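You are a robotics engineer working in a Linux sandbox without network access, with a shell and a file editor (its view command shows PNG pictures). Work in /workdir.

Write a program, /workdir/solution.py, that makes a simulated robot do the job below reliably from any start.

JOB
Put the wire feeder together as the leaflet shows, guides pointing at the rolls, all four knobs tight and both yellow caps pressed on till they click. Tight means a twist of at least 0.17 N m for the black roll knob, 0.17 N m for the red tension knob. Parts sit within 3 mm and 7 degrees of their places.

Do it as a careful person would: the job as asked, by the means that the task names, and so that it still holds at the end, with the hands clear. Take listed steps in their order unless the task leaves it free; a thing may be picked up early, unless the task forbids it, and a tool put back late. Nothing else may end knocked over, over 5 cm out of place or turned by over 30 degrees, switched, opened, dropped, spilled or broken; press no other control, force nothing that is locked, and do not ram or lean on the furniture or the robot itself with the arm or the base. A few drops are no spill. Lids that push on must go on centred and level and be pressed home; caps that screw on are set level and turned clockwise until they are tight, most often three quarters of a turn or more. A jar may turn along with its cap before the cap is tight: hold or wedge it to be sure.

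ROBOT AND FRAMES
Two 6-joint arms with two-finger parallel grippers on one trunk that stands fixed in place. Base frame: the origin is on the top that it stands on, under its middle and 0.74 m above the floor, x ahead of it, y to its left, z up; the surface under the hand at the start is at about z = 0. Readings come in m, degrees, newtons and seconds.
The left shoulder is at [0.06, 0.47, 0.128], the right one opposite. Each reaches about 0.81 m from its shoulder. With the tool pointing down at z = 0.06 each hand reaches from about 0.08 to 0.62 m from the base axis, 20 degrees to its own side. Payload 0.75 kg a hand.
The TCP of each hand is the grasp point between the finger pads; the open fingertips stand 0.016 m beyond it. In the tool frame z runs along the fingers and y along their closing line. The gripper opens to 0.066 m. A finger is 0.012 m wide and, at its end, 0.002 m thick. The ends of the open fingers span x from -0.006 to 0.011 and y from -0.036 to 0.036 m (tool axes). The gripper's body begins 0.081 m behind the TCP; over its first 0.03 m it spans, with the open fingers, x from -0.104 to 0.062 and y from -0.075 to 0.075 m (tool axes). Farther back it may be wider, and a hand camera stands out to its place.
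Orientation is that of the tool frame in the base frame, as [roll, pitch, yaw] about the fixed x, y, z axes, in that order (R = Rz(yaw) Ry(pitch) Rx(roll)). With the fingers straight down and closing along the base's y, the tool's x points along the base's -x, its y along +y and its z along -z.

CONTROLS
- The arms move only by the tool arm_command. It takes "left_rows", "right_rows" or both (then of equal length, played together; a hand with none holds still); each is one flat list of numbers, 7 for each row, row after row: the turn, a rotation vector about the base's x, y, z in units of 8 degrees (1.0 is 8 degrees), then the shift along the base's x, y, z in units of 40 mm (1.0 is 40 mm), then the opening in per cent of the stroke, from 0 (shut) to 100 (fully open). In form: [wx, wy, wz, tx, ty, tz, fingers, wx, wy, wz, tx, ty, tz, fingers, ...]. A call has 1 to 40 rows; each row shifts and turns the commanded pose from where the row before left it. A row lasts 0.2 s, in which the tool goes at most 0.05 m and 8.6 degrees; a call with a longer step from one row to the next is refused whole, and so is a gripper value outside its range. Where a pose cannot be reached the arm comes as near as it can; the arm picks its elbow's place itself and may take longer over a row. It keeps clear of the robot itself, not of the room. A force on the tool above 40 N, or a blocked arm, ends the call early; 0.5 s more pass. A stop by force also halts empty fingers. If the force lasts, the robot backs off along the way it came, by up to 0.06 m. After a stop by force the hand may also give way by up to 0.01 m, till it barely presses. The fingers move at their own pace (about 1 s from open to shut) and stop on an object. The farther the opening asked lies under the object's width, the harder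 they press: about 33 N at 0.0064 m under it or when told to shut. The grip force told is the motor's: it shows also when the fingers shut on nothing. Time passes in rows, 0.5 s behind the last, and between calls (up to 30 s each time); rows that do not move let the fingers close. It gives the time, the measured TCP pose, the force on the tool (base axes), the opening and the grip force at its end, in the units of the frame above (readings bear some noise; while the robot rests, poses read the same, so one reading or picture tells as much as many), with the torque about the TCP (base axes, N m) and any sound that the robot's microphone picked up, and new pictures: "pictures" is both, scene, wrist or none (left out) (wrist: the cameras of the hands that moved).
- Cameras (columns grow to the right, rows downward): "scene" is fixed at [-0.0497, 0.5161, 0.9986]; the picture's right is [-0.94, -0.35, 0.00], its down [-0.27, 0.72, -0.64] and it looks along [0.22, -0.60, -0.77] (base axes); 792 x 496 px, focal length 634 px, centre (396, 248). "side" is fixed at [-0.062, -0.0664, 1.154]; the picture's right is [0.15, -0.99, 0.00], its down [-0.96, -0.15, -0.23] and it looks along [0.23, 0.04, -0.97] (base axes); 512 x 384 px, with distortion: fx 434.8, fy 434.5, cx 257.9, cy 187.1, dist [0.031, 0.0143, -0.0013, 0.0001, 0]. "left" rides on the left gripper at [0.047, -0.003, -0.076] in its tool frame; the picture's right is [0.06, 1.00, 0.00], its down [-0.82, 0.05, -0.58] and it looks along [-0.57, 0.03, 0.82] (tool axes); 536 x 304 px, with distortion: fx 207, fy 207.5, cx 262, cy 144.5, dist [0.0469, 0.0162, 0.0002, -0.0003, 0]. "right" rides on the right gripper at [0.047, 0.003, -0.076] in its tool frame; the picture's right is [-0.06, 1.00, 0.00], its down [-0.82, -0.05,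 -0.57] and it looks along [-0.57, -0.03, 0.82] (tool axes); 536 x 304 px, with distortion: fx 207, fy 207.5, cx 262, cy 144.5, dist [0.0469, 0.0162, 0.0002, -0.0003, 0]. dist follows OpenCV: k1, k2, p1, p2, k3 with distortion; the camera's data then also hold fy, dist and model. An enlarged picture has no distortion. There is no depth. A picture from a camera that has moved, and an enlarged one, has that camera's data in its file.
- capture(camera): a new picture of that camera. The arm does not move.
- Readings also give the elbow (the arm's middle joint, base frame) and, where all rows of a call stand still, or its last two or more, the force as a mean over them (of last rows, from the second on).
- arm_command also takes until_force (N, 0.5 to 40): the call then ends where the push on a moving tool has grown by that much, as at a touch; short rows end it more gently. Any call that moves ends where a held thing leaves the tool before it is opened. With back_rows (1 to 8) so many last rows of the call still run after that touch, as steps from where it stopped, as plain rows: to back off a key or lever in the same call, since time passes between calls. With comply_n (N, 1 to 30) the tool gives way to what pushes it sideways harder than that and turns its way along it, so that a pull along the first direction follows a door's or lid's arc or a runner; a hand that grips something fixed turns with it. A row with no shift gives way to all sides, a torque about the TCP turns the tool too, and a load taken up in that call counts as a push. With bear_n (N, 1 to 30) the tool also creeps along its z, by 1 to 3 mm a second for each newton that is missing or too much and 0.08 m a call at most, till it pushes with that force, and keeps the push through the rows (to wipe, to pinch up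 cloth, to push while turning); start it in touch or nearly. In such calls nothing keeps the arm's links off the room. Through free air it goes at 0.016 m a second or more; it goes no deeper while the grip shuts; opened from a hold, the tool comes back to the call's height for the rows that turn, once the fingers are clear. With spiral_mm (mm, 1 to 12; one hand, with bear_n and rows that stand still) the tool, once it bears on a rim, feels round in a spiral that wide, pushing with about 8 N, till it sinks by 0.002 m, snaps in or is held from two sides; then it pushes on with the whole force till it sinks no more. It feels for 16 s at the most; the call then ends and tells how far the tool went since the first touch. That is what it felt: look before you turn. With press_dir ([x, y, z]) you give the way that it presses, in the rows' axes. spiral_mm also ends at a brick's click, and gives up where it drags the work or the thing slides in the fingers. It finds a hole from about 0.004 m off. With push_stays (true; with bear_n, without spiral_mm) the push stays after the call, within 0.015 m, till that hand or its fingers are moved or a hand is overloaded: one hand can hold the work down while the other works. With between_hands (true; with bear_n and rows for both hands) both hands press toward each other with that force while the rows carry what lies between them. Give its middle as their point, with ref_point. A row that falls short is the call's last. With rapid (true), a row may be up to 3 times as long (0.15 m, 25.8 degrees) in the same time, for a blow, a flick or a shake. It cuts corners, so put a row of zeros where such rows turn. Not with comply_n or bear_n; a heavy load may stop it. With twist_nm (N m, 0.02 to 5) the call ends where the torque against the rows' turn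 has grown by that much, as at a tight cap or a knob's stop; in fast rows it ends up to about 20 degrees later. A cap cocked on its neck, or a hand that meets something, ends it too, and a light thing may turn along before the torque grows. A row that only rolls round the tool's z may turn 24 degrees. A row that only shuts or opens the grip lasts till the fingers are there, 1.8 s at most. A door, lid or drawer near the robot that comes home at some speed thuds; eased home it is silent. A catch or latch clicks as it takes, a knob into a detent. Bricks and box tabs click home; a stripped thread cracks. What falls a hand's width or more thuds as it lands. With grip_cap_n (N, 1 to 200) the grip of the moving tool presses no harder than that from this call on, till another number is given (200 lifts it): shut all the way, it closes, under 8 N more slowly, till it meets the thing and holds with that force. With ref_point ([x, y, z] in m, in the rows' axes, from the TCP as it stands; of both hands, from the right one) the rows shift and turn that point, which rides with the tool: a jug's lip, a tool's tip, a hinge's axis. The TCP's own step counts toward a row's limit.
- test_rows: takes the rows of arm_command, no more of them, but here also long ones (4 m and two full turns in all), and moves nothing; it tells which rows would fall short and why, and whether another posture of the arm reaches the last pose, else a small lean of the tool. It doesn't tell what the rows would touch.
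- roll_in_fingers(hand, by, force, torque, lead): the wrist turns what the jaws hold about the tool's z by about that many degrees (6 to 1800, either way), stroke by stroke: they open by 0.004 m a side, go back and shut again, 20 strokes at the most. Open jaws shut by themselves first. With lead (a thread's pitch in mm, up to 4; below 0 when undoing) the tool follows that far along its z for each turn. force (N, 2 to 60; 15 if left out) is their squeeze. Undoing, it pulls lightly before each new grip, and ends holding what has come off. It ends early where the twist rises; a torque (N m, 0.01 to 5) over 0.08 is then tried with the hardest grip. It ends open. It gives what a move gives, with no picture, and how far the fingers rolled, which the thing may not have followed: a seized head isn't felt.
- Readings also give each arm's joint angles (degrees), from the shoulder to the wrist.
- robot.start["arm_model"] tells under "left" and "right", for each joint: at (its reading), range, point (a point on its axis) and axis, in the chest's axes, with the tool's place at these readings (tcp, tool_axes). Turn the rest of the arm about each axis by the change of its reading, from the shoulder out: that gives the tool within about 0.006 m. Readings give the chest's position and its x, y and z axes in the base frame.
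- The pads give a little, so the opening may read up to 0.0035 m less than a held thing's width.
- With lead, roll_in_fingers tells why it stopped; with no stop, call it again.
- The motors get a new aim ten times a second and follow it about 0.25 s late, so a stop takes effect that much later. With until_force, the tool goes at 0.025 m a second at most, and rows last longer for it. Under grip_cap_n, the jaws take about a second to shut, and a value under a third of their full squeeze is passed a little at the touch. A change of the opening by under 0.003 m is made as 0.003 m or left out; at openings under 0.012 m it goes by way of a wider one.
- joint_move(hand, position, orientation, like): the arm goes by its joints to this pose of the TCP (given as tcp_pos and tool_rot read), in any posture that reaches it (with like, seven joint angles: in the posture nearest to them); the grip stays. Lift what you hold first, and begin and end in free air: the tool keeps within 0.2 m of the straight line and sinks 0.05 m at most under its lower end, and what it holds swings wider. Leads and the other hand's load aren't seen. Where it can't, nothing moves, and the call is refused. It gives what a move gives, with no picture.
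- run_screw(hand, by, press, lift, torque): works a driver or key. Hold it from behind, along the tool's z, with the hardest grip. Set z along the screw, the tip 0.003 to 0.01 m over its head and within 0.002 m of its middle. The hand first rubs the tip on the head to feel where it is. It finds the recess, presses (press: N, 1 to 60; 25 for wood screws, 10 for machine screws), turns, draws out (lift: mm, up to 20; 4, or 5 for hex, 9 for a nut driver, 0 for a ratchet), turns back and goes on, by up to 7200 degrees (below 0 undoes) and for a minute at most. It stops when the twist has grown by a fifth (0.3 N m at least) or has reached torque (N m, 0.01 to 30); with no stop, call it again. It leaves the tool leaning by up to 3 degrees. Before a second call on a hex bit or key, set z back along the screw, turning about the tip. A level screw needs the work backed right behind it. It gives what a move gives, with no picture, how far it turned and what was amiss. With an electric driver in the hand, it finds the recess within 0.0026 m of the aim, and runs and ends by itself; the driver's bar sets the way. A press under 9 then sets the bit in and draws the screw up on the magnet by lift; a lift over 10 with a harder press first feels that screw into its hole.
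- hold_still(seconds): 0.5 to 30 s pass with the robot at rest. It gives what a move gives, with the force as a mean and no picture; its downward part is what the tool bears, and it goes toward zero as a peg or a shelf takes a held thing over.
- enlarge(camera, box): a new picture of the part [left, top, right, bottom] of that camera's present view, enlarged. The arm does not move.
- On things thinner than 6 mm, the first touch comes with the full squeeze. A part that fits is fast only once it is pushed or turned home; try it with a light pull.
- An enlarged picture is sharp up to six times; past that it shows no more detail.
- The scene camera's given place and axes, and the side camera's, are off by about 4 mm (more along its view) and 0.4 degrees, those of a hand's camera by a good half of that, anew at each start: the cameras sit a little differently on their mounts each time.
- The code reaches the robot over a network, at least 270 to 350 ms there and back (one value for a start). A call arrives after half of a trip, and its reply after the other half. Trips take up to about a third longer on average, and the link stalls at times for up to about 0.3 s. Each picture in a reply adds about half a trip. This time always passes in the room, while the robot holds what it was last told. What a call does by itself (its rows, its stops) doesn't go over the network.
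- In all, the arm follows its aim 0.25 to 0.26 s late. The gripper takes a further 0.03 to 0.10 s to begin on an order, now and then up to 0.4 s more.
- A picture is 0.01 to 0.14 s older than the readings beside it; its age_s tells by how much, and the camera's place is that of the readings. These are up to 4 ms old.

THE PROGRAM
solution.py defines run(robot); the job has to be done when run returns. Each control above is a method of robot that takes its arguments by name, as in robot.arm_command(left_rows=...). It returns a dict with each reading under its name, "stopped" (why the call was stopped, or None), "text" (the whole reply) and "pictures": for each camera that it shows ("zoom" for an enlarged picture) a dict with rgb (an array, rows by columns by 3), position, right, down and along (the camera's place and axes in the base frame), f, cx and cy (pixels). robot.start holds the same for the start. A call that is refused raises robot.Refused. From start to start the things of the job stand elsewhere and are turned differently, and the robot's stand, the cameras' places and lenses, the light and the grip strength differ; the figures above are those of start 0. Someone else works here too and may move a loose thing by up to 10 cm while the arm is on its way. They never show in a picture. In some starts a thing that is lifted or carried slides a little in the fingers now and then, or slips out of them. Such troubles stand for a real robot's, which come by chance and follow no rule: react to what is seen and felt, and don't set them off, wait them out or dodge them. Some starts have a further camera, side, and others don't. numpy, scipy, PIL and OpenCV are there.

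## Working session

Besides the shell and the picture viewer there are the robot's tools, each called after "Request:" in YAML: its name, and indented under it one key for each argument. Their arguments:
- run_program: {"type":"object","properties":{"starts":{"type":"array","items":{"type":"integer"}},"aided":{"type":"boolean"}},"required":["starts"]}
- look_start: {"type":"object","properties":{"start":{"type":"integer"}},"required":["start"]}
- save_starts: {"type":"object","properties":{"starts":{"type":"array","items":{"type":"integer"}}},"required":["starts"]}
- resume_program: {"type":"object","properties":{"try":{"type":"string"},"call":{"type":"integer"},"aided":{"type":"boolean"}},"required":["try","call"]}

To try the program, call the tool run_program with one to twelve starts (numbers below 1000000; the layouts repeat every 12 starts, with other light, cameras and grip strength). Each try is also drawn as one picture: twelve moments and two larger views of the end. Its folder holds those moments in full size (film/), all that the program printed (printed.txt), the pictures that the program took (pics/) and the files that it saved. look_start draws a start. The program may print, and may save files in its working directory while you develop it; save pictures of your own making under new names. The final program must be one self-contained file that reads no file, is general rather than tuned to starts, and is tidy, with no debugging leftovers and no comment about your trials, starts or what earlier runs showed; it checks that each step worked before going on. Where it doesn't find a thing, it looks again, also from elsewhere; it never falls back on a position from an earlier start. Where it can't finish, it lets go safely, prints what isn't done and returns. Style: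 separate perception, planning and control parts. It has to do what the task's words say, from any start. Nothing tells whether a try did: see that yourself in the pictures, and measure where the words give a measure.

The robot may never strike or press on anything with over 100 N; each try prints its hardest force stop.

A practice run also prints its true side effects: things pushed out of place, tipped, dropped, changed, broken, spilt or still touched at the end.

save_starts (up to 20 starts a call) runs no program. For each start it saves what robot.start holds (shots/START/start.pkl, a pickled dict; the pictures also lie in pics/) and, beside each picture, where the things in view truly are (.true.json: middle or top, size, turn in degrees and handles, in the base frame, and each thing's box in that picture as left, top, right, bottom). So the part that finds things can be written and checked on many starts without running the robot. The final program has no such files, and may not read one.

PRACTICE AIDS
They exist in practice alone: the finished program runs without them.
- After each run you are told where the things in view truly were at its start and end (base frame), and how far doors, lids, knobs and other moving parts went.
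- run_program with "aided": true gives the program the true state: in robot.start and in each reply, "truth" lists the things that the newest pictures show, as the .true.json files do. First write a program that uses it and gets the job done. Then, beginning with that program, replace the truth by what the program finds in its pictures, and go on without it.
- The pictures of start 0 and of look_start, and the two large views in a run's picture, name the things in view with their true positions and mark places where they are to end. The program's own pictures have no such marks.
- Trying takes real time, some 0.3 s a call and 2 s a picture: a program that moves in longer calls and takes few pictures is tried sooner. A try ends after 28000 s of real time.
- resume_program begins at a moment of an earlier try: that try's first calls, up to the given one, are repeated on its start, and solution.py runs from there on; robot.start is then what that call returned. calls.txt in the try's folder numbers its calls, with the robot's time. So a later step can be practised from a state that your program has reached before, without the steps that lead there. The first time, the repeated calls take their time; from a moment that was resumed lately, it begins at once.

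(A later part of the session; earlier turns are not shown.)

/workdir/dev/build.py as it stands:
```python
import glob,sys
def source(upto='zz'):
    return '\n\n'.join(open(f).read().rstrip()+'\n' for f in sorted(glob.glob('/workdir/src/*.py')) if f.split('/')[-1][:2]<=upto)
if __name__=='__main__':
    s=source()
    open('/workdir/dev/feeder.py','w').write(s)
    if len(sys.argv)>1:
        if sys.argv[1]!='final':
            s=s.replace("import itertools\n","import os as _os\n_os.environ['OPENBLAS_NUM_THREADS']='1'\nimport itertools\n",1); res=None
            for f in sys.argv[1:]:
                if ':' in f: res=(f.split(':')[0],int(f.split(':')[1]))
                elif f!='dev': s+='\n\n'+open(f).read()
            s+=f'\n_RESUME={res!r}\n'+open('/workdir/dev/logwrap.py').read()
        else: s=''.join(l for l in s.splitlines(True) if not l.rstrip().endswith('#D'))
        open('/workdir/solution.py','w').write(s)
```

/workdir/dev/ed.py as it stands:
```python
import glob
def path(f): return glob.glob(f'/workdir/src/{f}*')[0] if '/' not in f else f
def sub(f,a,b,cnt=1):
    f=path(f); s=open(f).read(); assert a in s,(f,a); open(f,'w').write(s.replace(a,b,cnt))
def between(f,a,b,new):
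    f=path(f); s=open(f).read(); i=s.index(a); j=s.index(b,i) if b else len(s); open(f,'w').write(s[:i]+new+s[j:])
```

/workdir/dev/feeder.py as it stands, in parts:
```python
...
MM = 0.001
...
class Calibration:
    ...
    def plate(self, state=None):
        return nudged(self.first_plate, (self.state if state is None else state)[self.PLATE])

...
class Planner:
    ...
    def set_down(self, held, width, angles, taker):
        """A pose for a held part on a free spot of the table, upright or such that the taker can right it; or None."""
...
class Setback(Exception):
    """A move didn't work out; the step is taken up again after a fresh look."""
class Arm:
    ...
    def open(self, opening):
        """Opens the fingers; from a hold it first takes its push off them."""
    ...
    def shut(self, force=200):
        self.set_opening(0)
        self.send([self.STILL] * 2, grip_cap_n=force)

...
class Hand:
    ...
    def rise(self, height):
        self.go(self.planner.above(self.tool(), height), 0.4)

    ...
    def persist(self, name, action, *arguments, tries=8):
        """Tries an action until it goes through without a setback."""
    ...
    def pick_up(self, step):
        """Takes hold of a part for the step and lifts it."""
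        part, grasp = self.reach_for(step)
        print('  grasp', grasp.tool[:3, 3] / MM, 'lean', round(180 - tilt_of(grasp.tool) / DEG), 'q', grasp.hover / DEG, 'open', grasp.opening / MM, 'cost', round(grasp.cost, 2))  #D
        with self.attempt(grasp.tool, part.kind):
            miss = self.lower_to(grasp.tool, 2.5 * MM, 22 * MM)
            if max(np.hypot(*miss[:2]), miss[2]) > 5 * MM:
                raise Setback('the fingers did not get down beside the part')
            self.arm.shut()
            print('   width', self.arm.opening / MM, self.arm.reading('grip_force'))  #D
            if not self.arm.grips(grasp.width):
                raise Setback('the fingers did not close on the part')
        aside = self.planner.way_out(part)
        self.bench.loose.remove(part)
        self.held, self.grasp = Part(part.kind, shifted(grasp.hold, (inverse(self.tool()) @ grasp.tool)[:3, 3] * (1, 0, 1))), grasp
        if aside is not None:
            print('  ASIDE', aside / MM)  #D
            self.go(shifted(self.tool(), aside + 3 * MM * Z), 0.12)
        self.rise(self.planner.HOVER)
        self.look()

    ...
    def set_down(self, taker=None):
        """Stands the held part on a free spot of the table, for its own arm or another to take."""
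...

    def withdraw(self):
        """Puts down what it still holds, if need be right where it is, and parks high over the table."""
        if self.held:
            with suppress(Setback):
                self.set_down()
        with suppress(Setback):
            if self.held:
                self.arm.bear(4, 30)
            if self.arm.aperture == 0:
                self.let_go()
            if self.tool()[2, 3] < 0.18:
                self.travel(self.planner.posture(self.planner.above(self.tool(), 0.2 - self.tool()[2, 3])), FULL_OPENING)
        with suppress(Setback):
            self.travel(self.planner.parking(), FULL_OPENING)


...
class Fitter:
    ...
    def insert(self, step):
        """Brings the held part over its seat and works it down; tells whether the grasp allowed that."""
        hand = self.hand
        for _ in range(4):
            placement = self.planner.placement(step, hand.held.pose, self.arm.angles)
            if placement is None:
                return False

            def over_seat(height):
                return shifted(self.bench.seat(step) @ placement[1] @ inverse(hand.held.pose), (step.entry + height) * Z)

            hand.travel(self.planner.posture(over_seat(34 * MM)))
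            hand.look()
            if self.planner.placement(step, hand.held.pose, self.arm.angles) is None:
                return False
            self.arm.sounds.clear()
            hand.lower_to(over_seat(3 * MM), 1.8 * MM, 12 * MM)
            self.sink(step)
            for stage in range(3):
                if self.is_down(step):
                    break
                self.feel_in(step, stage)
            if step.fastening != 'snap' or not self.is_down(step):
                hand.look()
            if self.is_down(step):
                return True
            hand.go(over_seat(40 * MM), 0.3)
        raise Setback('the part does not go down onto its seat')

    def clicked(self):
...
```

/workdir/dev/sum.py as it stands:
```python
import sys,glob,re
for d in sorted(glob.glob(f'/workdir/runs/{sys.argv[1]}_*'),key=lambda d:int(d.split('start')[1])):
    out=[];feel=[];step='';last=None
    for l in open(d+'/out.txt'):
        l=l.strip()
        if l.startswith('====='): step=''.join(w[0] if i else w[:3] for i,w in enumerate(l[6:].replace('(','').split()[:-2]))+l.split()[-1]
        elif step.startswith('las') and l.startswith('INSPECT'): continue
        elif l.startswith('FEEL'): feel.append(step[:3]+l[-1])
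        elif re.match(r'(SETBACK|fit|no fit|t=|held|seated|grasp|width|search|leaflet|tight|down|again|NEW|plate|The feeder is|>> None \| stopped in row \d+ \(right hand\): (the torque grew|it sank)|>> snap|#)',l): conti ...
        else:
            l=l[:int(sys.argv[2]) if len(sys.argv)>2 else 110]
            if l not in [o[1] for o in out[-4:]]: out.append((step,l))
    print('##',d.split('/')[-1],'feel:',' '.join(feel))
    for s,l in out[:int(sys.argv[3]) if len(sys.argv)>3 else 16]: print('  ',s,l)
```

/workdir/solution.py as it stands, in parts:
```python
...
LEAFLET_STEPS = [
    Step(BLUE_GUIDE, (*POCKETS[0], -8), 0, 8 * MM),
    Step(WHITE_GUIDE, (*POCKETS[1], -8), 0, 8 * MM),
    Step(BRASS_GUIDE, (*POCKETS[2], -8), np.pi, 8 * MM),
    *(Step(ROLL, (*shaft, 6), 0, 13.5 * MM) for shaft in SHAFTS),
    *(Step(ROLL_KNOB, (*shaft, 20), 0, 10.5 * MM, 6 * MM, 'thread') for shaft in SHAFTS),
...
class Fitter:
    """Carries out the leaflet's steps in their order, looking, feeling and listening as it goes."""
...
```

```bash
cd /workdir; cat > tmp/e25.py <<'EOF'
import sys; sys.path.insert(0,'dev')
from ed import *
sub('65','''                raise Setback('the fingers did not get down beside the part')
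            self.arm.shut()
''','''                raise Setback('the fingers did not get down beside the part')
            if self.arm.load > 10:
                self.rise(2 * MM)
            self.arm.shut()
''')
sub('65','''    def withdraw(self):
''','''    def start_afresh(self):
        """Puts down a part that won't fit and learns the arm's errors anew, as either may have been misjudged."""
        self.bench.upset.add(self.held.kind)
        self.set_down()
        self.persist('finding the feeder', self.get_bearings, self.calibration.plate(), tries=2)

    def withdraw(self):
''')
sub('70','''        raise Setback('the part does not go down onto its seat')
''','''        hand.start_afresh()
        raise Setback('the part does not go down onto its seat')
''')
EOF
python3 tmp/e25.py; python3 dev/build.py; cat > dev/mine.py <<'EOF'
import glob,re,sys,numpy as np
num=lambda s:[float(x) for x in re.findall(r'-?\d+\.?\d*',s)]
for pat in sys.argv[1:]:
  for f in sorted(glob.glob(f'/workdir/runs/{pat}_*/out.txt')):
    chi=[];nofit=0;held=[];aside=[];last=None;feel=0;tight=[];seated=[]
    for l in open(f):
        l=l.strip()
        if l.startswith('fit'): chi.append(num(l.split('chi2')[1])[0])
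        elif l.startswith('no fit') and num(l)[1]>=100 and num(l)[0]<.44: nofit+=1
        elif l.startswith('held'): held.append(num(l))
        elif 'off seat' in l: last=num(l.split('off seat')[1])
        elif l.startswith('FEEL'): feel+=1
        elif l.startswith('seated'): seated.append(num(l.split('|')[1]))
        elif l.startswith('=====') and last: aside.append(np.hypot(*last[:2])); last=None
    held=np.array(held); aside=aside or [0]
    print(f.split('/')[-2].ljust(13),'chi med %4.1f p90 %4.1f max %5.1f'%tuple(np.percentile(chi,[50,90,100])),'nofit %2d/%3d'%(nofit,len(chi)),'held min %.2f'%held[:,0].min(),'dy max %.1f'%np.abs(held[:,6]).max(),'aside mean %.1f max %.1f'%(np.mean(aside),max(aside)),'feel',feel)
EOF
python3 dev/mine.py 018 019 021 022 024
```

```text
018_start27   chi med  1.2 p90  3.1 max  15.6 nofit  0/ 77 held min 0.45 dy max 0.5 aside mean 0.8 max 2.1 feel 2
018_start35   chi med  0.9 p90  3.7 max   6.8 nofit  0/ 66 held min 0.43 dy max 0.3 aside mean 0.8 max 1.9 feel 1
018_start36   chi med  1.1 p90  3.4 max   9.5 nofit  0/ 72 held min 0.50 dy max 0.2 aside mean 0.7 max 1.5 feel 1
018_start37   chi med  0.8 p90  2.4 max   7.3 nofit  0/ 75 held min 0.51 dy max 0.3 aside mean 0.8 max 1.3 feel 3
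018_start38   chi med  1.4 p90  4.8 max  26.6 nofit  0/ 85 held min 0.38 dy max 0.4 aside mean 0.9 max 2.0 feel 4
018_start41   chi med  1.2 p90  3.6 max   9.7 nofit  0/ 87 held min 0.35 dy max 0.5 aside mean 0.6 max 1.4 feel 2
018_start42   chi med  1.5 p90  5.6 max  15.9 nofit  0/ 88 held min 0.39 dy max 0.4 aside mean 0.9 max 1.9 feel 2
018_start54   chi med  1.2 p90  4.5 max   7.4 nofit  0/ 84 held min 0.40 dy max 0.6 aside mean 0.8 max 1.9 feel 2
018_start56   chi med  1.2 p90  5.1 max  25.1 nofit  0/ 94 held min 0.45 dy max 0.5 aside mean 0.7 max 1.1 feel 3
018_start66   chi med  1.4 p90  4.7 max   7.4 nofit  1/ 82 held min 0.33 dy max 0.6 aside mean 1.1 max 2.6 feel 3
018_start68   chi med  1.8 p90 11.3 max  28.7 nofit  0/ 84 held min 0.37 dy max 1.2 aside mean 0.6 max 1.3 feel 2
018_start78   chi med  1.5 p90  5.9 max  18.2 nofit  0/ 87 held min 0.38 dy max 0.5 aside mean 0.9 max 2.2 feel 0
019_start25   chi med  0.8 p90  3.2 max   5.7 nofit  0/ 78 held min 0.38 dy max 0.3 aside mean 0.9 max 1.8 feel 4
019_start26   chi med  0.8 p90  4.6 max  65.3 nofit  0/319 held min 0.50 dy max 0.3 aside mean 0.6 max 0.9 feel 4
019_start29   chi med  1.8 p90  6.3 max  11.8 nofit  0/ 74 held min 0.30 dy max 0.8 aside mean 0.6 max 1.7 feel 1
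019_start31   chi med  1.0 p90  3.4 max   8.2 nofit  0/ 85 held min 0.42 dy max 0.3 aside mean 0.7 max 1.2 feel 2
019_start33   chi med  1.6 p90  5.6 max   9.9 nofit  0/ 80 held min 0.41 dy max 0.4 aside mean 0.7 max 1.3 feel 0
019_start45   chi med  1.1 p90  3.2 max   6.1 nofit  0/ 84 held min 0.42 dy max 0.3 aside mean 0.9 max 1.9 feel 1
019_start46   chi med  1.0 p90  2.9 max  10.0 nofit  0/145 held min 0.42 dy max 0.9 aside mean 1.2 max 2.5 feel 2
019_start47   chi med  1.3 p90  4.0 max   8.0 nofit  0/ 68 held min 0.44 dy max 0.2 aside mean 0.6 max 0.6 feel 0
019_start48   chi med  0.8 p90  2.8 max  18.8 nofit  0/268 held min 0.45 dy max 0.4 aside mean 0.5 max 0.8 feel 0
019_start51   chi med  1.0 p90  4.3 max   9.3 nofit  0/100 held min 0.47 dy max 0.5 aside mean 0.9 max 2.6 feel 2
021_start103  chi med  0.8 p90  3.1 max   6.1 nofit  0/ 79 held min 0.41 dy max 0.4 aside mean 0.6 max 1.0 feel 0
021_start108  chi med  1.1 p90  3.7 max   8.2 nofit  0/ 73 held min 0.52 dy max 0.5 aside mean 0.7 max 2.5 feel 1
021_start110  chi med  1.4 p90  4.6 max   9.9 nofit  0/ 89 held min 0.46 dy max 0.2 aside mean 0.8 max 1.5 feel 0
021_start111  chi med  1.1 p90  5.1 max  13.9 nofit  0/ 71 held min 0.42 dy max 0.3 aside mean 0.8 max 1.9 feel 3
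021_start112  chi med  1.3 p90  3.8 max   8.2 nofit  0/ 67 held min 0.41 dy max 0.4 aside mean 0.7 max 1.3 feel 2
021_start113  chi med  2.8 p90 13.3 max  40.6 nofit  0/ 74 held min 0.37 dy max 1.4 aside mean 0.5 max 1.3 feel 1
021_start114  chi med  1.2 p90  4.0 max   6.1 nofit  0/ 77 held min 0.46 dy max 0.4 aside mean 0.8 max 2.0 feel 4
021_start115  chi med  0.9 p90  3.0 max   6.8 nofit  0/ 76 held min 0.48 dy max 0.2 aside mean 0.7 max 1.2 feel 1
021_start116  chi med  1.1 p90  4.0 max  12.0 nofit  0/ 95 held min 0.37 dy max 0.5 aside mean 0.6 max 1.0 feel 0
021_start117  chi med  1.1 p90  4.4 max  10.8 nofit  0/ 74 held min 0.43 dy max 0.5 aside mean 1.0 max 2.7 feel 2
022_start108  chi med  1.0 p90  2.8 max  19.8 nofit  0/ 91 held min 0.43 dy max 0.4 aside mean 0.9 max 2.5 feel 1
022_start113  chi med  1.9 p90 13.1 max  39.3 nofit  0/ 76 held min 0.40 dy max 1.5 aside mean 0.9 max 1.9 feel 0
022_start118  chi med  1.6 p90  8.3 max  50.7 nofit  0/ 99 held min 0.41 dy max 0.5 aside mean 0.9 max 2.2 feel 1
022_start119  chi med  1.0 p90  4.4 max   7.2 nofit  0/ 74 held min 0.47 dy max 0.6 aside mean 0.6 max 1.3 feel 0
022_start121  chi med  0.8 p90  3.3 max  29.7 nofit  0/102 held min 0.48 dy max 0.3 aside mean 0.7 max 1.2 feel 2
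022_start122  chi med  1.4 p90  5.3 max  15.9 nofit  0/102 held min 0.45 dy max 0.3 aside mean 0.6 max 1.6 feel 1
022_start123  chi med  1.0 p90  2.9 max   5.0 nofit  0/ 77 held min 0.40 dy max 0.3 aside mean 0.7 max 1.8 feel 0
022_start124  chi med  1.3 p90  3.6 max   5.9 nofit  0/ 71 held min 0.38 dy max 0.5 aside mean 0.7 max 1.4 feel 1
022_start126  chi med  1.4 p90  5.1 max  11.7 nofit  0/ 93 held min 0.35 dy max 0.3 aside mean 0.8 max 2.6 feel 4
022_start127  chi med  0.8 p90  3.6 max  11.1 nofit  0/ 88 held min 0.44 dy max 0.4 aside mean 0.6 max 1.4 feel 1
024_start131  chi med 11.0 p90 96.3 max 100.7 nofit 10/ 16 held min 0.57 dy max 2.6 aside mean 12.6 max 12.6 feel 24
024_start138  chi med  1.4 p90  5.2 max  13.1 nofit  0/ 80 held min 0.42 dy max 0.4 aside mean 0.8 max 2.0 feel 1
```

```bash
cd /workdir; cat > dev/spoil.py <<'EOF'
# ---- practice only: spoils the calibration once, and forces a fresh start at a late step
_insert=Fitter.insert; _SPOIL={}
def _spoilt_insert(self,step):
    if not _SPOIL:
        rng=np.random.default_rng(int(1e4*abs(sum(self.arm.robot.start['right_tcp_pos']))))
        _SPOIL.update(real=LEAFLET_STEPS[rng.integers(1,5)],forced=LEAFLET_STEPS[rng.integers(10,13)],way=rng.random()*6.28)
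    if _SPOIL['real'] is step:
        _SPOIL['real']=None; c=self.bench.calibration; c.state[17:19]+=9*MM*np.array([np.cos(_SPOIL['way']),np.sin(_SPOIL['way'])]); print('  SPOILT')
    if _SPOIL['forced'] is step:
        _SPOIL['forced']=None; print('  FORCED'); self.hand.start_afresh(); raise Setback('practice')
    return _insert(self,step)
Fitter.insert=_spoilt_insert
EOF
python3 dev/build.py dev dev/spoil.py; python3 -m py_compile solution.py
```

```text
(no output)
```

Request:
run_program:
  starts: [131,73,138,68,113,9]
  aided: true

```text
start 131: the program ran to its end; ended at 1459 s after 674 calls; force stops 0; side effects: none; picture: runs/025_start131/film.png
truly, at the start (base frame, m): blue wire guide middle [0.127, 0.114, 0.015], turned 32.0 degrees; white wire guide middle [0.324, -0.017, 0.015], turned -129.0 degrees; brass wire guide middle [0.291, 0.051, 0.015], turned -115.0 degrees; drive roll middle [0.135, -0.014, 0.007], turned -123.0 degrees; pressure arm middle [0.159, -0.126, 0.012], turned -163.0 degrees; drive roll middle [0.24, 0.123, 0.007], turned -112.0 degrees; pressure arm middle [0.11, -0.345, 0.012], turned -71.0 degrees; black roll knob middle [0.424, -0.144, 0.009], turned 161.0 degrees; red tension knob middle [0.15, -0.237, 0.016], turned -164.0 degrees; yellow pivot cap middle [0.381, -0.339, 0.008], turned 122.0 degrees; black roll knob middle [0.311, 0.112, 0.009], turned -95.0 degrees; red tension knob middle [0.214, -0.42, 0.016], turned 122.0 degrees; yellow pivot cap middle [0.301, -0.439, 0.008], turned -50.0 degrees; brass retaining cap middle [0.31, 0.49, 0.016], turned -90.0 degrees; copper nozzle middle [0.22, 0.49, 0.023], turned -90.0 degrees; leaflet middle [0.559, 0.34, 0.133], turned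 -90.0 degrees
truly, at the end (base frame, m): blue wire guide middle [0.27, -0.08, 0.042], turned -90.0 degrees; white wire guide middle [0.27, -0.17, 0.042], turned -90.0 degrees; brass wire guide middle [0.27, -0.261, 0.042], turned 90.0 degrees; drive roll middle [0.25, -0.125, 0.048], turned 179.0 degrees; pressure arm middle [0.299, -0.216, 0.047], turned -90.0 degrees; drive roll middle [0.25, -0.215, 0.048], turned -90.0 degrees; pressure arm middle [0.3, -0.125, 0.047], turned -90.0 degrees; black roll knob middle [0.25, -0.125, 0.064], turned 173.0 degrees; red tension knob middle [0.316, -0.099, 0.069], turned 165.0 degrees; yellow pivot cap middle [0.316, -0.189, 0.061], turned 166.0 degrees; black roll knob middle [0.25, -0.215, 0.064], turned -157.0 degrees; red tension knob middle [0.316, -0.241, 0.069], turned 180.0 degrees; yellow pivot cap middle [0.316, -0.151, 0.061], turned -8.0 degrees; brass retaining cap middle [0.31, 0.49, 0.016], turned -90.0 degrees; copper nozzle middle [0.22, 0.49, 0.023], turned -90.0 degrees; new electrode middle [0.335, 0.25, 0.022], turned -90.0 degrees
real time 1502 cpu 89 calls 675

start 73: the program ran to its end; ended at 319 s after 161 calls; force stops 0; side effects: none; picture: runs/025_start73/film.png
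truly, at the start (base frame, m): blue wire guide middle [0.08, -0.061, 0.015], turned 1.0 degrees; white wire guide middle [0.309, 0.022, 0.015], turned -101.0 degrees; brass wire guide middle [0.347, 0.017, 0.015], turned -88.0 degrees; drive roll middle [0.157, -0.014, 0.007], turned -99.0 degrees; pressure arm middle [0.132, -0.308, 0.012], turned -6.0 degrees; drive roll middle [0.239, 0.11, 0.007], turned 79.0 degrees; pressure arm middle [0.438, -0.312, 0.012], turned 144.0 degrees; black roll knob middle [0.388, -0.065, 0.009], turned 113.0 degrees; red tension knob middle [0.034, -0.335, 0.016], turned -101.0 degrees; yellow pivot cap middle [0.323, -0.344, 0.008], turned 55.0 degrees; black roll knob middle [0.461, -0.014, 0.009], turned 34.0 degrees; red tension knob middle [0.198, -0.469, 0.016], turned -54.0 degrees; yellow pivot cap middle [0.314, -0.46, 0.008], turned 92.0 degrees; brass retaining cap middle [0.31, 0.49, 0.016], turned -90.0 degrees; leaflet middle [0.559, 0.34, 0.133], turned -90.0 degrees; copper nozzle middle [0.22, 0.49, 0.023], turned -90.0 degrees
truly, at the end (base frame, m): blue wire guide middle [0.27, -0.08, 0.042], turned -89.0 degrees; white wire guide middle [0.27, -0.17, 0.042], turned -90.0 degrees; brass wire guide middle [0.27, -0.261, 0.042], turned 90.0 degrees; drive roll middle [0.152, -0.13, 0.007], turned -119.0 degrees; pressure arm middle [0.132, -0.308, 0.012], turned -6.0 degrees; drive roll middle [0.239, 0.11, 0.007], turned 79.0 degrees; pressure arm middle [0.438, -0.312, 0.012], turned 144.0 degrees; black roll knob middle [0.388, -0.065, 0.009], turned 113.0 degrees; red tension knob middle [0.034, -0.335, 0.016], turned -101.0 degrees; yellow pivot cap middle [0.323, -0.344, 0.008], turned 55.0 degrees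; black roll knob middle [0.461, -0.014, 0.009], turned 34.0 degrees; red tension knob middle [0.198, -0.469, 0.016], turned -54.0 degrees; yellow pivot cap middle [0.314, -0.46, 0.008], turned 92.0 degrees; brass retaining cap middle [0.31, 0.49, 0.016], turned -90.0 degrees; copper nozzle middle [0.22, 0.49, 0.023], turned -90.0 degrees; new electrode middle [0.335, 0.25, 0.022], turned -90.0 degrees
real time 354 cpu 37 calls 162

start 138: the program ran to its end; ended at 1555 s after 738 calls; force stops 0; side effects: none; picture: runs/025_start138/film.png
truly, at the start (base frame, m): blue wire guide middle [0.097, 0.046, 0.015], turned -63.0 degrees; white wire guide middle [0.302, -0.039, 0.015], turned -152.0 degrees; brass wire guide middle [0.403, -0.025, 0.015], turned -63.0 degrees; drive roll middle [0.216, 0.126, 0.007], turned -82.0 degrees; pressure arm middle [0.125, -0.235, 0.012], turned 173.0 degrees; drive roll middle [0.281, 0.125, 0.007], turned -60.0 degrees; pressure arm middle [0.023, -0.323, 0.012], turned -37.0 degrees; black roll knob middle [0.326, 0.022, 0.009], turned -124.0 degrees; red tension knob middle [0.369, -0.368, 0.016], turned -34.0 degrees; yellow pivot cap middle [0.253, -0.483, 0.008], turned 53.0 degrees; black roll knob middle [0.394, 0.118, 0.009], turned -75.0 degrees; red tension knob middle [0.268, -0.426, 0.016], turned -30.0 degrees; yellow pivot cap middle [0.295, -0.376, 0.008], turned -135.0 degrees; brass retaining cap middle [0.31, 0.49, 0.016], turned -90.0 degrees; leaflet middle [0.559, 0.34, 0.133], turned -90.0 degrees; copper nozzle middle [0.22, 0.49, 0.023], turned -90.0 degrees
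truly, at the end (base frame, m): blue wire guide middle [0.27, -0.08, 0.042], turned -90.0 degrees; white wire guide middle [0.27, -0.17, 0.042], turned -90.0 degrees; brass wire guide middle [0.27, -0.261, 0.042], turned 90.0 degrees; drive roll middle [0.25, -0.125, 0.048], turned 179.0 degrees; pressure arm middle [0.299, -0.124, 0.047], turned -90.0 degrees; drive roll middle [0.25, -0.215, 0.048], turned 89.0 degrees; pressure arm middle [0.299, -0.216, 0.047], turned -90.0 degrees; black roll knob middle [0.25, -0.125, 0.064], turned -155.0 degrees; red tension knob middle [0.316, -0.241, 0.069], turned -72.0 degrees; yellow pivot cap middle [0.316, -0.151, 0.061], turned 113.0 degrees; black roll knob middle [0.25, -0.215, 0.064], turned -174.0 degrees; red tension knob middle [0.316, -0.099, 0.069], turned -2.0 degrees; yellow pivot cap middle [0.316, -0.189, 0.061], turned -91.0 degrees; brass retaining cap middle [0.31, 0.49, 0.016], turned -90.0 degrees; copper nozzle middle [0.22, 0.49, 0.023], turned -90.0 degrees; new electrode middle [0.335, 0.25, 0.022], turned -90.0 degrees
real time 1596 cpu 115 calls 739

start 68: the program ran to its end; ended at 1605 s after 752 calls; force stops 0; side effects: none; picture: runs/025_start68/film.png
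truly, at the start (base frame, m): blue wire guide middle [0.191, -0.056, 0.015], turned 88.0 degrees; white wire guide middle [0.252, -0.014, 0.015], turned 139.0 degrees; brass wire guide middle [0.315, 0.071, 0.015], turned 80.0 degrees; drive roll middle [0.204, 0.073, 0.007], turned -92.0 degrees; pressure arm middle [0.171, -0.146, 0.012], turned 77.0 degrees; drive roll middle [0.374, 0.094, 0.007], turned 25.0 degrees; pressure arm middle [0.208, -0.371, 0.012], turned -102.0 degrees; black roll knob middle [0.378, -0.092, 0.009], turned -113.0 degrees; red tension knob middle [0.279, -0.379, 0.016], turned -138.0 degrees; yellow pivot cap middle [0.274, -0.481, 0.008], turned 123.0 degrees; black roll knob middle [0.475, 0.087, 0.009], turned 18.0 degrees; red tension knob middle [0.362, -0.336, 0.016], turned 109.0 degrees; yellow pivot cap middle [0.34, -0.467, 0.008], turned 100.0 degrees; brass retaining cap middle [0.31, 0.49, 0.016], turned -90.0 degrees; leaflet middle [0.559, 0.34, 0.133], turned -90.0 degrees; copper nozzle middle [0.22, 0.49, 0.023], turned -90.0 degrees
truly, at the end (base frame, m): blue wire guide middle [0.27, -0.08, 0.042], turned -90.0 degrees; white wire guide middle [0.27, -0.17, 0.042], turned 90.0 degrees; brass wire guide middle [0.27, -0.261, 0.042], turned 90.0 degrees; drive roll middle [0.25, -0.125, 0.048], turned -93.0 degrees; pressure arm middle [0.299, -0.125, 0.047], turned -90.0 degrees; drive roll middle [0.25, -0.215, 0.048], turned -3.0 degrees; pressure arm middle [0.3, -0.215, 0.047], turned -90.0 degrees; black roll knob middle [0.25, -0.125, 0.064], turned -130.0 degrees; red tension knob middle [0.316, -0.099, 0.069], turned -113.0 degrees; yellow pivot cap middle [0.316, -0.189, 0.061], turned 178.0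 degrees; black roll knob middle [0.25, -0.215, 0.064], turned -31.0 degrees; red tension knob middle [0.316, -0.241, 0.069], turned 97.0 degrees; yellow pivot cap middle [0.316, -0.151, 0.061], turned 147.0 degrees; brass retaining cap middle [0.31, 0.49, 0.016], turned -90.0 degrees; new electrode middle [0.335, 0.25, 0.022], turned -90.0 degrees; leaflet middle [0.559, 0.34, 0.133], turned -90.0 degrees
real time 1664 cpu 128 calls 753

start 113: the program ran to its end; ended at 1663 s after 778 calls; force stops 0; side effects: none; picture: runs/025_start113/film.png
truly, at the start (base frame, m): blue wire guide middle [0.186, -0.079, 0.015], turned -115.0 degrees; white wire guide middle [0.128, -0.081, 0.015], turned 116.0 degrees; brass wire guide middle [0.389, -0.079, 0.015], turned -95.0 degrees; drive roll middle [0.14, 0.123, 0.007], turned 25.0 degrees; pressure arm middle [0.22, -0.383, 0.012], turned -163.0 degrees; drive roll middle [0.365, 0.003, 0.007], turned -96.0 degrees; pressure arm middle [0.027, -0.278, 0.012], turned -105.0 degrees; black roll knob middle [0.305, 0.014, 0.009], turned -78.0 degrees; red tension knob middle [0.203, -0.483, 0.016], turned 169.0 degrees; yellow pivot cap middle [0.357, -0.34, 0.008], turned -30.0 degrees; black roll knob middle [0.421, 0.102, 0.009], turned 3.0 degrees; red tension knob middle [0.253, -0.479, 0.016], turned 18.0 degrees; yellow pivot cap middle [0.312, -0.335, 0.008], turned -179.0 degrees; brass retaining cap middle [0.31, 0.49, 0.016], turned -90.0 degrees; leaflet middle [0.559, 0.34, 0.133], turned -90.0 degrees; copper nozzle middle [0.22, 0.49, 0.023], turned -90.0 degrees
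truly, at the end (base frame, m): blue wire guide middle [0.27, -0.08, 0.042], turned -90.0 degrees; white wire guide middle [0.27, -0.17, 0.042], turned 90.0 degrees; brass wire guide middle [0.27, -0.261, 0.042], turned 90.0 degrees; drive roll middle [0.25, -0.125, 0.048], turned 0.0 degrees; pressure arm middle [0.3, -0.214, 0.047], turned -90.0 degrees; drive roll middle [0.25, -0.215, 0.048], turned 0.0 degrees; pressure arm middle [0.3, -0.124, 0.047], turned -91.0 degrees; black roll knob middle [0.25, -0.125, 0.064], turned -108.0 degrees; red tension knob middle [0.316, -0.241, 0.069], turned -172.0 degrees; yellow pivot cap middle [0.316, -0.151, 0.061], turned 1.0 degrees; black roll knob middle [0.25, -0.215, 0.064], turned -88.0 degrees; red tension knob middle [0.316, -0.099, 0.069], turned 66.0 degrees; yellow pivot cap middle [0.316, -0.189, 0.061], turned -178.0 degrees; brass retaining cap middle [0.31, 0.49, 0.016], turned -90.0 degrees; copper nozzle middle [0.22, 0.49, 0.023], turned -90.0 degrees; new electrode middle [0.335, 0.25, 0.022], turned -90.0 degrees
real time 1700 cpu 104 calls 779

start 9: the program ran to its end; ended at 1946 s after 881 calls; force stops 0; side effects: none; picture: runs/025_start9/film.png
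truly, at the start (base frame, m): blue wire guide middle [0.249, 0.011, 0.015], turned -110.0 degrees; white wire guide middle [0.293, 0.014, 0.015], turned -101.0 degrees; brass wire guide middle [0.188, -0.064, 0.015], turned -66.0 degrees; drive roll middle [0.19, 0.063, 0.007], turned -82.0 degrees; pressure arm middle [0.428, -0.368, 0.012], turned 90.0 degrees; drive roll middle [0.257, 0.112, 0.007], turned -146.0 degrees; pressure arm middle [0.257, -0.381, 0.012], turned -144.0 degrees; black roll knob middle [0.386, 0.152, 0.009], turned 177.0 degrees; red tension knob middle [0.161, -0.364, 0.016], turned -155.0 degrees; yellow pivot cap middle [0.265, -0.474, 0.008], turned -111.0 degrees; black roll knob middle [0.374, 0.003, 0.009], turned -109.0 degrees; red tension knob middle [0.354, -0.431, 0.016], turned -121.0 degrees; yellow pivot cap middle [0.429, -0.465, 0.008], turned -143.0 degrees; brass retaining cap middle [0.31, 0.49, 0.016], turned -90.0 degrees; copper nozzle middle [0.22, 0.49, 0.023], turned -90.0 degrees; leaflet middle [0.559, 0.34, 0.133], turned -90.0 degrees
truly, at the end (base frame, m): blue wire guide middle [0.27, -0.08, 0.042], turned -90.0 degrees; white wire guide middle [0.27, -0.17, 0.042], turned -90.0 degrees; brass wire guide middle [0.27, -0.262, 0.042], turned 90.0 degrees; drive roll middle [0.25, -0.125, 0.048], turned -90.0 degrees; pressure arm middle [0.3, -0.125, 0.047], turned -91.0 degrees; drive roll middle [0.25, -0.215, 0.048], turned -1.0 degrees; pressure arm middle [0.299, -0.214, 0.047], turned -91.0 degrees; black roll knob middle [0.25, -0.215, 0.064], turned 81.0 degrees; red tension knob middle [0.316, -0.241, 0.069], turned -172.0 degrees; yellow pivot cap middle [0.316, -0.151, 0.061], turned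 -66.0 degrees; black roll knob middle [0.25, -0.125, 0.064], turned -125.0 degrees; red tension knob middle [0.316, -0.099, 0.069], turned -100.0 degrees; yellow pivot cap middle [0.316, -0.189, 0.061], turned -22.0 degrees; brass retaining cap middle [0.31, 0.49, 0.016], turned -90.0 degrees; copper nozzle middle [0.22, 0.49, 0.023], turned -90.0 degrees; new electrode middle [0.335, 0.25, 0.022], turned -90.0 degrees
real time 2131 cpu 135 calls 882
```

```bash
cd /workdir; cp tmp/solution_023.py solution.py; python3 dev/sum.py 025 130 24; python3 dev/mine.py 025; for d in runs/025_*; do echo "$(basename $d) $(head -18 $d/out.txt | grep 'fit' | awk '{ if($1=="no") printf "no%s ",$3; else printf "%s/%s ",$2,$5}')"; done
```

```text
## 025_start9 feel: bra0 bra1 bra2 bra0 bra1 bra2 bra0 bra1 bra2 bra0 bra1 bra2 bra0 bra1 bra2 bra0 bra1 bra2 bra0 bra1 bra2 yel0 yel1 yel0 yel0 yel1 yel2 yel0 yel0 yel0 red0
   bragos51 set down at [ 133.7 -142.8    0. ] 0.0
   bragos51 SPOILT
   bragos51 INSPECT brass guide (outlet side)
   bragos51 UNSEAT brass guide (outlet side) (np.float64(0.6497761184620745), 0.504237620924557)
   bragos129 set down at [  91.3 -237.2    0. ] 0.0
   bragos129 brass guide (outlet side): the part does not go down onto its seat
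   driros249 set down at [195.   20.   -0.3] 0.0
   blarkos368 set down at [195.  20.   0.] 0.0
   yelcos530 FORCED
   yelcos530 set down at [ 510. -490.    0.] 0.0
   yelcos530 yellow cap (outlet side): practice
   yelcos561 >> pop | None
   yelcos561 UNSEAT yellow cap (outlet side) (np.float64(0.5927180897105824), 0.6340362170331678)
   yelcos561 yellow cap (outlet side): the cap is not fast
   yelcos586 yellow cap (outlet side): the cap did not click
   yelcos606 UNSEAT yellow cap (outlet side) (np.float64(0.6066895711053278), 0.6586266230071923)
   yelcos626 >> pop | None
   yelcos626 UNSEAT yellow cap (outlet side) (np.float64(0.6367327631736288), 0.6142421241540549)
   yelcos626 yellow cap (outlet side): the cap is not fast
   yelcos652 UNSEAT yellow cap (outlet side) (np.float64(0.5911155700683594), 0.5698323850067226)
## 025_start68 feel: blu0 whi0 whi1 whi2 whi0 whi1 whi2 whi0 whi1 whi2 whi0 whi1 whi2 pre0
   blugis21 set down at [ 120.  -253.9    0. ] 0.0
   whigm57 ASIDE [0. 9. 0.]
   whigm57 SPOILT
   whigm57 set down at [  90. -250.    0.] 0.0
   whigm57 white guide (middle): the part does not go down onto its seat
   driros194 set down at [180.   20.   -0.3] 0.0
   blarkos308 NO GRASP [463.4 101.9   9. ] 0.0 21.68899591824566
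   blarkos308 HELP [463.4 101.9   9. ] call 308
   blarkos308 ROUTE TIGHT [-2, -4, -8, -10, -10, -5, -2]
   blarkos308 set down at [195.  20.   0.] 0.0
   yelcos482 FORGET yellow cap [ 272.1 -474.2    8. ]
   yelcos482 GONE
   redtkis503 FORCED
   redtkis503 set down at [ 270. -430.    0.] 0.0
   redtkis503 red tension knob (inlet side): practice
   redtkis534 not tight [0.14, 0.1, 0.07, 0.09]
   redtkos637 not tight [0.2, 0.22, 0.12, 0.05, 0.06]
## 025_start73 feel: blu0 bra0
   whigm39 set down at [ 135. -145.    0.] 0.0
   driris96 SPOILT
   driris96 drive roll (inlet side): something is in the way
   driris145 Giving up: drive roll (inlet side) went wrong too often.
   driris145 set down at [ 150.  -130.    -0.3] 0.0
   driris145 Not done: drive roll (inlet side), drive roll (outlet side), black roll knob (inlet side), black roll knob (outlet side), pressure
## 025_start113 feel: whi0 bra0 bra1 bra2 bra0 bra1 bra2 bra0 bra1 bra2 bra0 bra1 bra2 pre0
   blugis19 set down at [ 122.  -246.6    0. ] 0.0
   bragos74 SPOILT
   bragos74 set down at [ 136.3 -252.2    0. ] 0.0
   bragos74 brass guide (outlet side): the part does not go down onto its seat
   blarkis214 not tight [0.19, 0.12, 0.02, 0.1]
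   blarkos333 set down at [ 105. -160.    0.] 0.0
   blarkos333 INSPECT black roll knob (outlet side)
   redtkis510 FORCED
   redtkis510 set down at [ 330. -460.    0.] 0.0
   redtkis510 red tension knob (inlet side): practice
   redtkis541 not tight [0.1, 0.12, 0.22, 0.22, 0.22, 0.23, 0.25, 0.22, 0.24, 0.27, 0.21, 0.23, 0.19, 0.1, 0.18, 0.2, 0.19, 0.23, 0.12, 0.19]
   redtkos660 not tight [0.17, 0.15, 0.08, 0.09, -0.01]
## 025_start131 feel: bra0 bra1 bra2 bra0 bra1 bra2 bra0 bra1 bra2 bra0 bra1 bra2 dri0 pre0
   bragos53 SPOILT
   bragos53 set down at [ 463.7 -402.2    0. ] 0.0
   bragos53 brass guide (outlet side): the part does not go down onto its seat
   blarkos290 set down at [195.  20.   0.] 0.0
   redtkos552 FORCED
   redtkos552 set down at [ 255. -385.    0.] 0.0
   redtkos552 red tension knob (outlet side): practice
   redtkos583 FORGET red tension knob [ 255.9 -385.    16. ]
   redtkos583 GONE
## 025_start138 feel: bra0 bra1 bra2 bra0 bra1 bra2 bra0 bra1 bra2 bra0 bra1 bra2 dri0
   whigm38 ASIDE [4.5 7.8 0. ]
   whigm38 set down at [195.  20.   0.] 0.0
   bragos73 SPOILT
   bragos73 set down at [ -12.8 -191.3    0. ] 0.0
   bragos73 brass guide (outlet side): the part does not go down onto its seat
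   driros209 set down at [195.   20.   -0.3] 0.0
   blarkos333 set down at [195.  20.   0.] 0.0
   preaos454 set down at [  23.4 -235.4    0. ] 0.0
   yelcos509 FORCED
   yelcos509 set down at [ 390. -490.    0.] 0.0
   yelcos509 FORGET red tension knob [ 274.3 -430.8   16. ]
   yelcos509 FORGET red tension knob [ 243.8 -431.4   16. ]
   yelcos509 yellow cap (outlet side): practice
025_start113  chi med  1.6 p90  5.2 max  15.6 nofit 13/108 held min 0.39 dy max 0.3 aside mean 0.8 max 2.4 feel 14
025_start131  chi med  0.9 p90  3.8 max   7.1 nofit  7/ 97 held min 0.43 dy max 0.4 aside mean 1.2 max 8.6 feel 14
025_start138  chi med  1.6 p90  5.3 max  27.4 nofit 16/108 held min 0.39 dy max 0.5 aside mean 1.5 max 9.1 feel 13
025_start68   chi med  1.3 p90  6.0 max  12.2 nofit 14/119 held min 0.39 dy max 0.5 aside mean 1.3 max 7.1 feel 14
025_start73   chi med  1.4 p90  6.7 max 271.0 nofit 16/ 33 held min 0.40 dy max 0.3 aside mean 0.7 max 1.4 feel 2
025_start9    chi med  2.2 p90  6.8 max 217.0 nofit 23/127 held min 0.47 dy max 0.6 aside mean 2.7 max 20.7 feel 31
025_start113 0.96/5.2 0.64/15.6 0.95/0.4 0.7/3.9 0.9/0.1 0.7/3.1 0.9/0.1 0.68/5.2 0.83/0.2 0.69/4.5 0.64/1.2 0.69/1.8 0.7/3.4 0.68/2.0 0.69/3.6 no0.72 
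025_start131 0.93/6.1 0.68/2.0 0.93/0.2 0.74/3.9 0.9/0.1 0.75/3.8 0.91/0.1 0.7/2.3 0.84/0.1 0.72/5.1 0.68/0.6 0.74/0.6 0.75/2.7 0.7/0.6 0.72/3.3 no0.71 
025_start138 0.86/0.2 0.66/5.5 0.92/0.1 0.69/4.6 0.9/0.2 0.72/3.4 0.91/0.2 0.67/5.5 0.83/0.1 0.7/11.2 0.66/2.4 0.69/1.0 0.72/1.9 0.67/2.4 0.7/8.5 no0.0 
025_start68 0.89/6.0 no0.57 0.87/0.6 0.69/6.6 0.89/0.1 0.67/8.2 0.84/0.3 no0.6 0.81/0.1 0.64/4.7 0.57/4.0 0.69/1.2 0.67/1.4 0.6/1.5 0.64/3.4 no0.66 
025_start73 0.89/9.4 no0.55 0.9/0.4 0.62/0.8 0.86/0.3 0.6/3.8 0.82/0.1 no0.57 0.76/0.4 no0.59 0.55/1.6 0.62/0.5 0.61/1.2 0.57/3.7 0.59/2.6 no0.63 
025_start9 0.91/4.0 0.61/3.9 0.9/0.2 0.64/2.5 0.87/0.4 0.64/4.9 0.89/0.1 0.61/3.3 0.75/0.3 0.63/8.9 0.61/0.6 0.63/2.8 0.64/2.1 0.6/0.8 0.63/6.0 no0.66 
```

```bash
cd /workdir; awk '/FORCED/{p=1} p' runs/025_start9/out.txt | grep -v "leaflet\|NEW\|again" | head -125 | cut -c1-150
```

```text
  FORCED
  set down at [ 510. -490.    0.] 0.0
   no fit 0.0 0
   held 0.55 94 [-0.1  0.1 -0. ] [-0.4 -0.1  0.9]
   t=1237.7 miss [ 0.2  0.3 -0.1] [-0.  -0.5 -1.5] F [0.6 0.2 1.4]
   t=1239.5 miss [-0.2 -0.2 -0.3] [ 0.6 -2.2  0.9] F [0.9 0.1 2.2]
   down [ 1.  -2.2  2.1]
   t=1246.7 miss [-0.   0.9  0.3] [-1.8  0.1 -6.7] F [ 0.  -0.1 -3.2]
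   no fit 0.0 0
  plate [ 273.3 -166.2   35. ] -89.64059777180758
   fit 0.91 136 chi2 4.1 [0.1 0.2 0.1] [-1.4  0.3  5.5]
   no fit 0.48 556
   fit 0.85 136 chi2 0.2 [0.  0.2 0. ] [-0.   0.  -0.1]
   no fit 0.42 428
   fit 0.9 136 chi2 0.2 [-0.   0.1  0. ] [ 0.  0. -0.]
   fit 0.62 158 chi2 5.3 [ 3.  -0.4  1.4] [ -1.6 -10.2   9. ]
   fit 0.81 136 chi2 0.2 [ 0. -0. -0.] [ 0.  -0.1  0.1]
   no fit 0.52 218
   no fit 0.72 136
   no fit 0.52 248
   fit 0.53 553 chi2 43.4 [-1.5 -1.3 -0.3] [-11.1   6.6  -5.2]
   fit 0.56 306 chi2 49.5 [-1.  -0.2 -0.3] [-2.5  1.  -6.3]
   fit 0.69 255 chi2 28.2 [-0.4  0.   0.3] [-2.2 -0.7 -3.4]
   fit 0.6 173 chi2 16.9 [-0.1  0.1 -0.4] [-0.5  2.1  3.1]
   fit 0.64 232 chi2 30.3 [0.9 0.8 0. ] [ 1.   2.3 -0.9]
   no fit 0.69 234
yellow cap (outlet side): practice
  SETBACK at call 557
   t=1276.7 miss [-0.1  0.1  0.1] [0.8 2.7 0.3] F [ 0.   0.  -2.8]
   fit 0.63 246 chi2 5.1 [ 0.2  0.2 -0.1] [1.  1.  0.1]
===== yellow cap (outlet side) call 561
   no fit 0.0 0
  grasp [ 510.3 -494.1   20.5] lean 0 q [ -2.6  24.1  89.5  -2.7  68.9 134.6] open 40.0 cost 0.17
   t=1286.5 miss [0.1 0.  0.2] [-0.4  2.2 -0.9] F [1.8 0.  0.9]
   t=1288.7 miss [ 0.1 -0.1  0. ] [-0.3  0.6  1.5] F [1.6 0.  2.3]
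   width 14.200000000000001 33.1
   t=1292.1 miss [-0.1  0.3  0.3] [ 1.8 -0.4 -1.6] F [-0.3  0.4 -2.5]
   no fit 0.0 0
   held 0.57 81 [0.  1.7 0. ] [-0.3 -0.1 -1.4]
   fit 0.65 99 chi2 13.4 [-0.2  0.3  0.1] [ 1.6  1.2 -0.8]
   held 0.54 84 [ 0.   0.3 -0. ] [ 0.7  0.  -1.4]
   t=1298.8 miss [ 0.3 -0.1  0. ] [-0.4  1.1  0.3] F [0.6 1.  2.6]
   t=1300.6 miss [-0.1  0.1  0. ] [-0.2 -0.   1.1] F [0.4 0.7 1. ]
   t=1300.6 off seat [-0.2 -0.1 12.1] tilt 0.1 F [0.4 0.7 1. ]
   t=1303.0 off seat [0.7 0.4 7.4] tilt 0.1 F [-0.3 -0.4  5.9]
   t=1305.0 off seat [0.7 0.4 7.4] tilt 0.1 F [1.3 0.4 6.6]
   t=1305.0 off seat [0.7 0.4 7.4] tilt 0.1 F [1.3 0.4 6.6]
   FEEL 0
   t=1305.0 off seat [0.7 0.4 7.4] tilt 0.1 F [1.3 0.4 6.6]
   t=1313.3 off seat [-0.5 -4.1 -0.4] tilt 0.3 F [-0.5  0.4 -0.2]
   FEEL 1
   t=1313.3 off seat [-0.5 -4.1 -0.4] tilt 0.3 F [-0.5  0.4 -0.2]
   t=1319.4 off seat [-0.2 -4.  -0.5] tilt 0.4 F [-1.1 -2.1 -1. ]
   t=1319.4 off seat [-0.2 -4.  -0.5] tilt 0.4 F [-1.1 -2.1 -1. ]
   t=1319.4 off seat [-0.2 -4.  -0.5] tilt 0.4 F [-1.1 -2.1 -1. ]
   >> pop | None
   t=1322.6 miss [-0.3  0.3  0.6] [ 1.1  2.  -1.9] F [ 0.1 -0.3 -3. ]
   fit 0.69 122 chi2 3.5 [ 0.  -0.3  0.1] [0.2 0.8 0.3]
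   seated yellow cap (outlet side) | 0.63 137 [ 1.3 -0.6 -0. ] [-0.9 -1.8  3. ] 0.85 0.59
  UNSEAT yellow cap (outlet side) (np.float64(0.5927180897105824), 0.6340362170331678)
yellow cap (outlet side): the cap is not fast
  SETBACK at call 582
   t=1327.9 miss [-0.1 -0.   0.1] [ 0.7  0.9 -1.5] F [-0.3  0.6 -2.6]
   fit 0.7 127 chi2 1.2 [0.  0.  0.1] [0.4 0.4 0.4]
===== yellow cap (outlet side) call 586
   fit 0.71 96 chi2 8.6 [ 0.1 -0.1  0.1] [ 1.   1.  -0.8]
  grasp [ 317.3 -184.    76.4] lean 0 q [ 48.2   9.  100.4  -2.7  73.1 140. ] open 26.0 cost 2.94
   t=1337.7 miss [-0.2  0.3 -0. ] [ 0.  -0.3 -1.4] F [0.1 1.2 1. ]
   t=1339.9 miss [ 0.1 -0.3 -0.3] [ 0.2 -1.4 -1.1] F [0.5 0.5 2.1]
   width 14.5 32.9
   t=1343.2 miss [0.  0.1 0. ] [0.6 1.4 0.4] F [ 0.6 -0.5 -3.3]
   fit 0.7 87 chi2 0.9 [-0.   0.2  0. ] [-0.3  0.2 -0. ]
   held 0.55 89 [-0.1  1.4 -0. ] [-1.  -0.1  1.4]
   fit 0.69 85 chi2 1.4 [-0.1  0.1  0.1] [ 0.2 -0.  -0.8]
   held 0.54 85 [-0.   0.2 -0. ] [-0.5 -0.   0.9]
   t=1347.8 miss [ 0.  -0.2 -0. ] [-0.4 -0.4 -0.1] F [0.7 1.  1.8]
   t=1349.6 miss [-0.   0.3 -0.1] [-0.7  0.9  0.3] F [-0.3  0.7  2.3]
   t=1349.6 off seat [-0.8  0.9 11.3] tilt 0.2 F [-0.3  0.7  2.3]
   t=1351.8 off seat [-0.4  1.8  7.2] tilt 0.2 F [0.8 0.8 8. ]
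   t=1353.8 off seat [-0.4  1.8  7.3] tilt 0.2 F [-0.2  0.2  7.3]
   t=1353.8 off seat [-0.4  1.8  7.3] tilt 0.2 F [-0.2  0.2  7.3]
   FEEL 0
   t=1353.8 off seat [-0.4  1.8  7.3] tilt 0.2 F [-0.2  0.2  7.3]
   t=1365.7 off seat [-0.9 -1.9  0.3] tilt 0.4 F [-0.7 -1.9  1.6]
   t=1365.7 off seat [-0.9 -1.9  0.3] tilt 0.4 F [-0.7 -1.9  1.6]
   t=1365.7 off seat [-0.9 -1.9  0.3] tilt 0.4 F [-0.7 -1.9  1.6]
yellow cap (outlet side): the cap did not click
  SETBACK at call 604
   t=1376.1 miss [-0.9  0.9  0.1] [  0.4   0.5 -19.6] F [ 0.  -0.5 -2.9]
   fit 0.72 81 chi2 3.1 [ 0.1  0.1 -0. ] [ 0.5  0.4 -0.3]
   held 0.6 84 [-0.  -5.1  0. ] [-3.6  0.  -2.7]
===== yellow cap (outlet side) call 606
   fit 0.69 93 chi2 3.2 [-0.   0.2 -0. ] [ 0.5  0.3 -0.3]
   held 0.56 84 [-0.  -0.4  0. ] [ 0.2  0.  -0.6]
   t=1380.7 miss [ 0.2 -0.2  0. ] [-0.5 -0.8  1.6] F [1.  1.4 2.4]
   t=1382.5 miss [-0.1  0.1 -0. ] [ 0.3 -0.1 -0.6] F [0.3 0.3 2.1]
   t=1382.5 off seat [ 0.3 -0.1 10.4] tilt 0.1 F [0.3 0.3 2.1]
   t=1384.7 off seat [1.  0.4 6.9] tilt 0.2 F [0.5 0.6 6.6]
   t=1386.7 off seat [0.9 0.3 7. ] tilt 0.2 F [-0.3 -0.7  7.8]
   t=1386.7 off seat [0.9 0.3 7. ] tilt 0.2 F [-0.3 -0.7  7.8]
   FEEL 0
   t=1386.7 off seat [0.9 0.3 7. ] tilt 0.2 F [-0.3 -0.7  7.8]
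   t=1394.9 off seat [-0.9 -4.1 -0.7] tilt 0.6 F [-0.8 -1.1  0.1]
   FEEL 1
   t=1394.9 off seat [-0.9 -4.1 -0.7] tilt 0.6 F [-0.8 -1.1  0.1]
   t=1406.3 off seat [-0.8 -4.2 -0.6] tilt 2.4 F [2.4 0.8 0.5]
   FEEL 2
   t=1406.3 off seat [-0.8 -4.2 -0.6] tilt 2.4 F [2.4 0.8 0.5]
   t=1413.8 off seat [-0.8 -3.9 -0.4] tilt 3.0 F [1.  1.1 2.2]
   t=1413.8 off seat [-0.8 -3.9 -0.4] tilt 3.0 F [1.  1.1 2.2]
   >> pop | None
   t=1417.4 miss [0.3 0.  0.4] [ 0.   1.4 -1.9] F [-0.3  0.4 -2.9]
   fit 0.66 131 chi2 4.4 [ 0.  -0.2  0.2] [-0.   0.9  0. ]
   seated yellow cap (outlet side) | 0.66 134 [ 1.  -0.2 -0. ] [-1.1 -2.2  2.4] 0.84 0.61
  UNSEAT yellow cap (outlet side) (np.float64(0.6066895711053278), 0.6586266230071923)
yellow cap (outlet side): the cap is not fast
  SETBACK at call 622
   t=1422.7 miss [-0.3  0.4  0.1] [ 1.3  1.2 -2. ] F [ 0.2 -0.6 -4. ]
   fit 0.66 138 chi2 0.9 [0.1 0.  0.2] [0.3 0.3 0. ]
===== yellow cap (outlet side) call 626
   fit 0.69 119 chi2 6.6 [ 0.1 -0.3  0.1] [ 0.6  1.1 -0.3]
  grasp [ 317.3 -184.6   75.8] lean 0 q [ 48.1   9.1 100.4  -2.7  73.1 140.3] open 40.0 cost 3.11
   t=1434.0 miss [-0.1  0.   0.1] [-0.3  0.8  0.2] F [0.7 0.3 1.5]
   t=1436.2 miss [-0.1  0.1  0.1] [ 0.3  0.5 -0.6] F [0.9 0.6 1.8]
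   width 14.5 32.9
```

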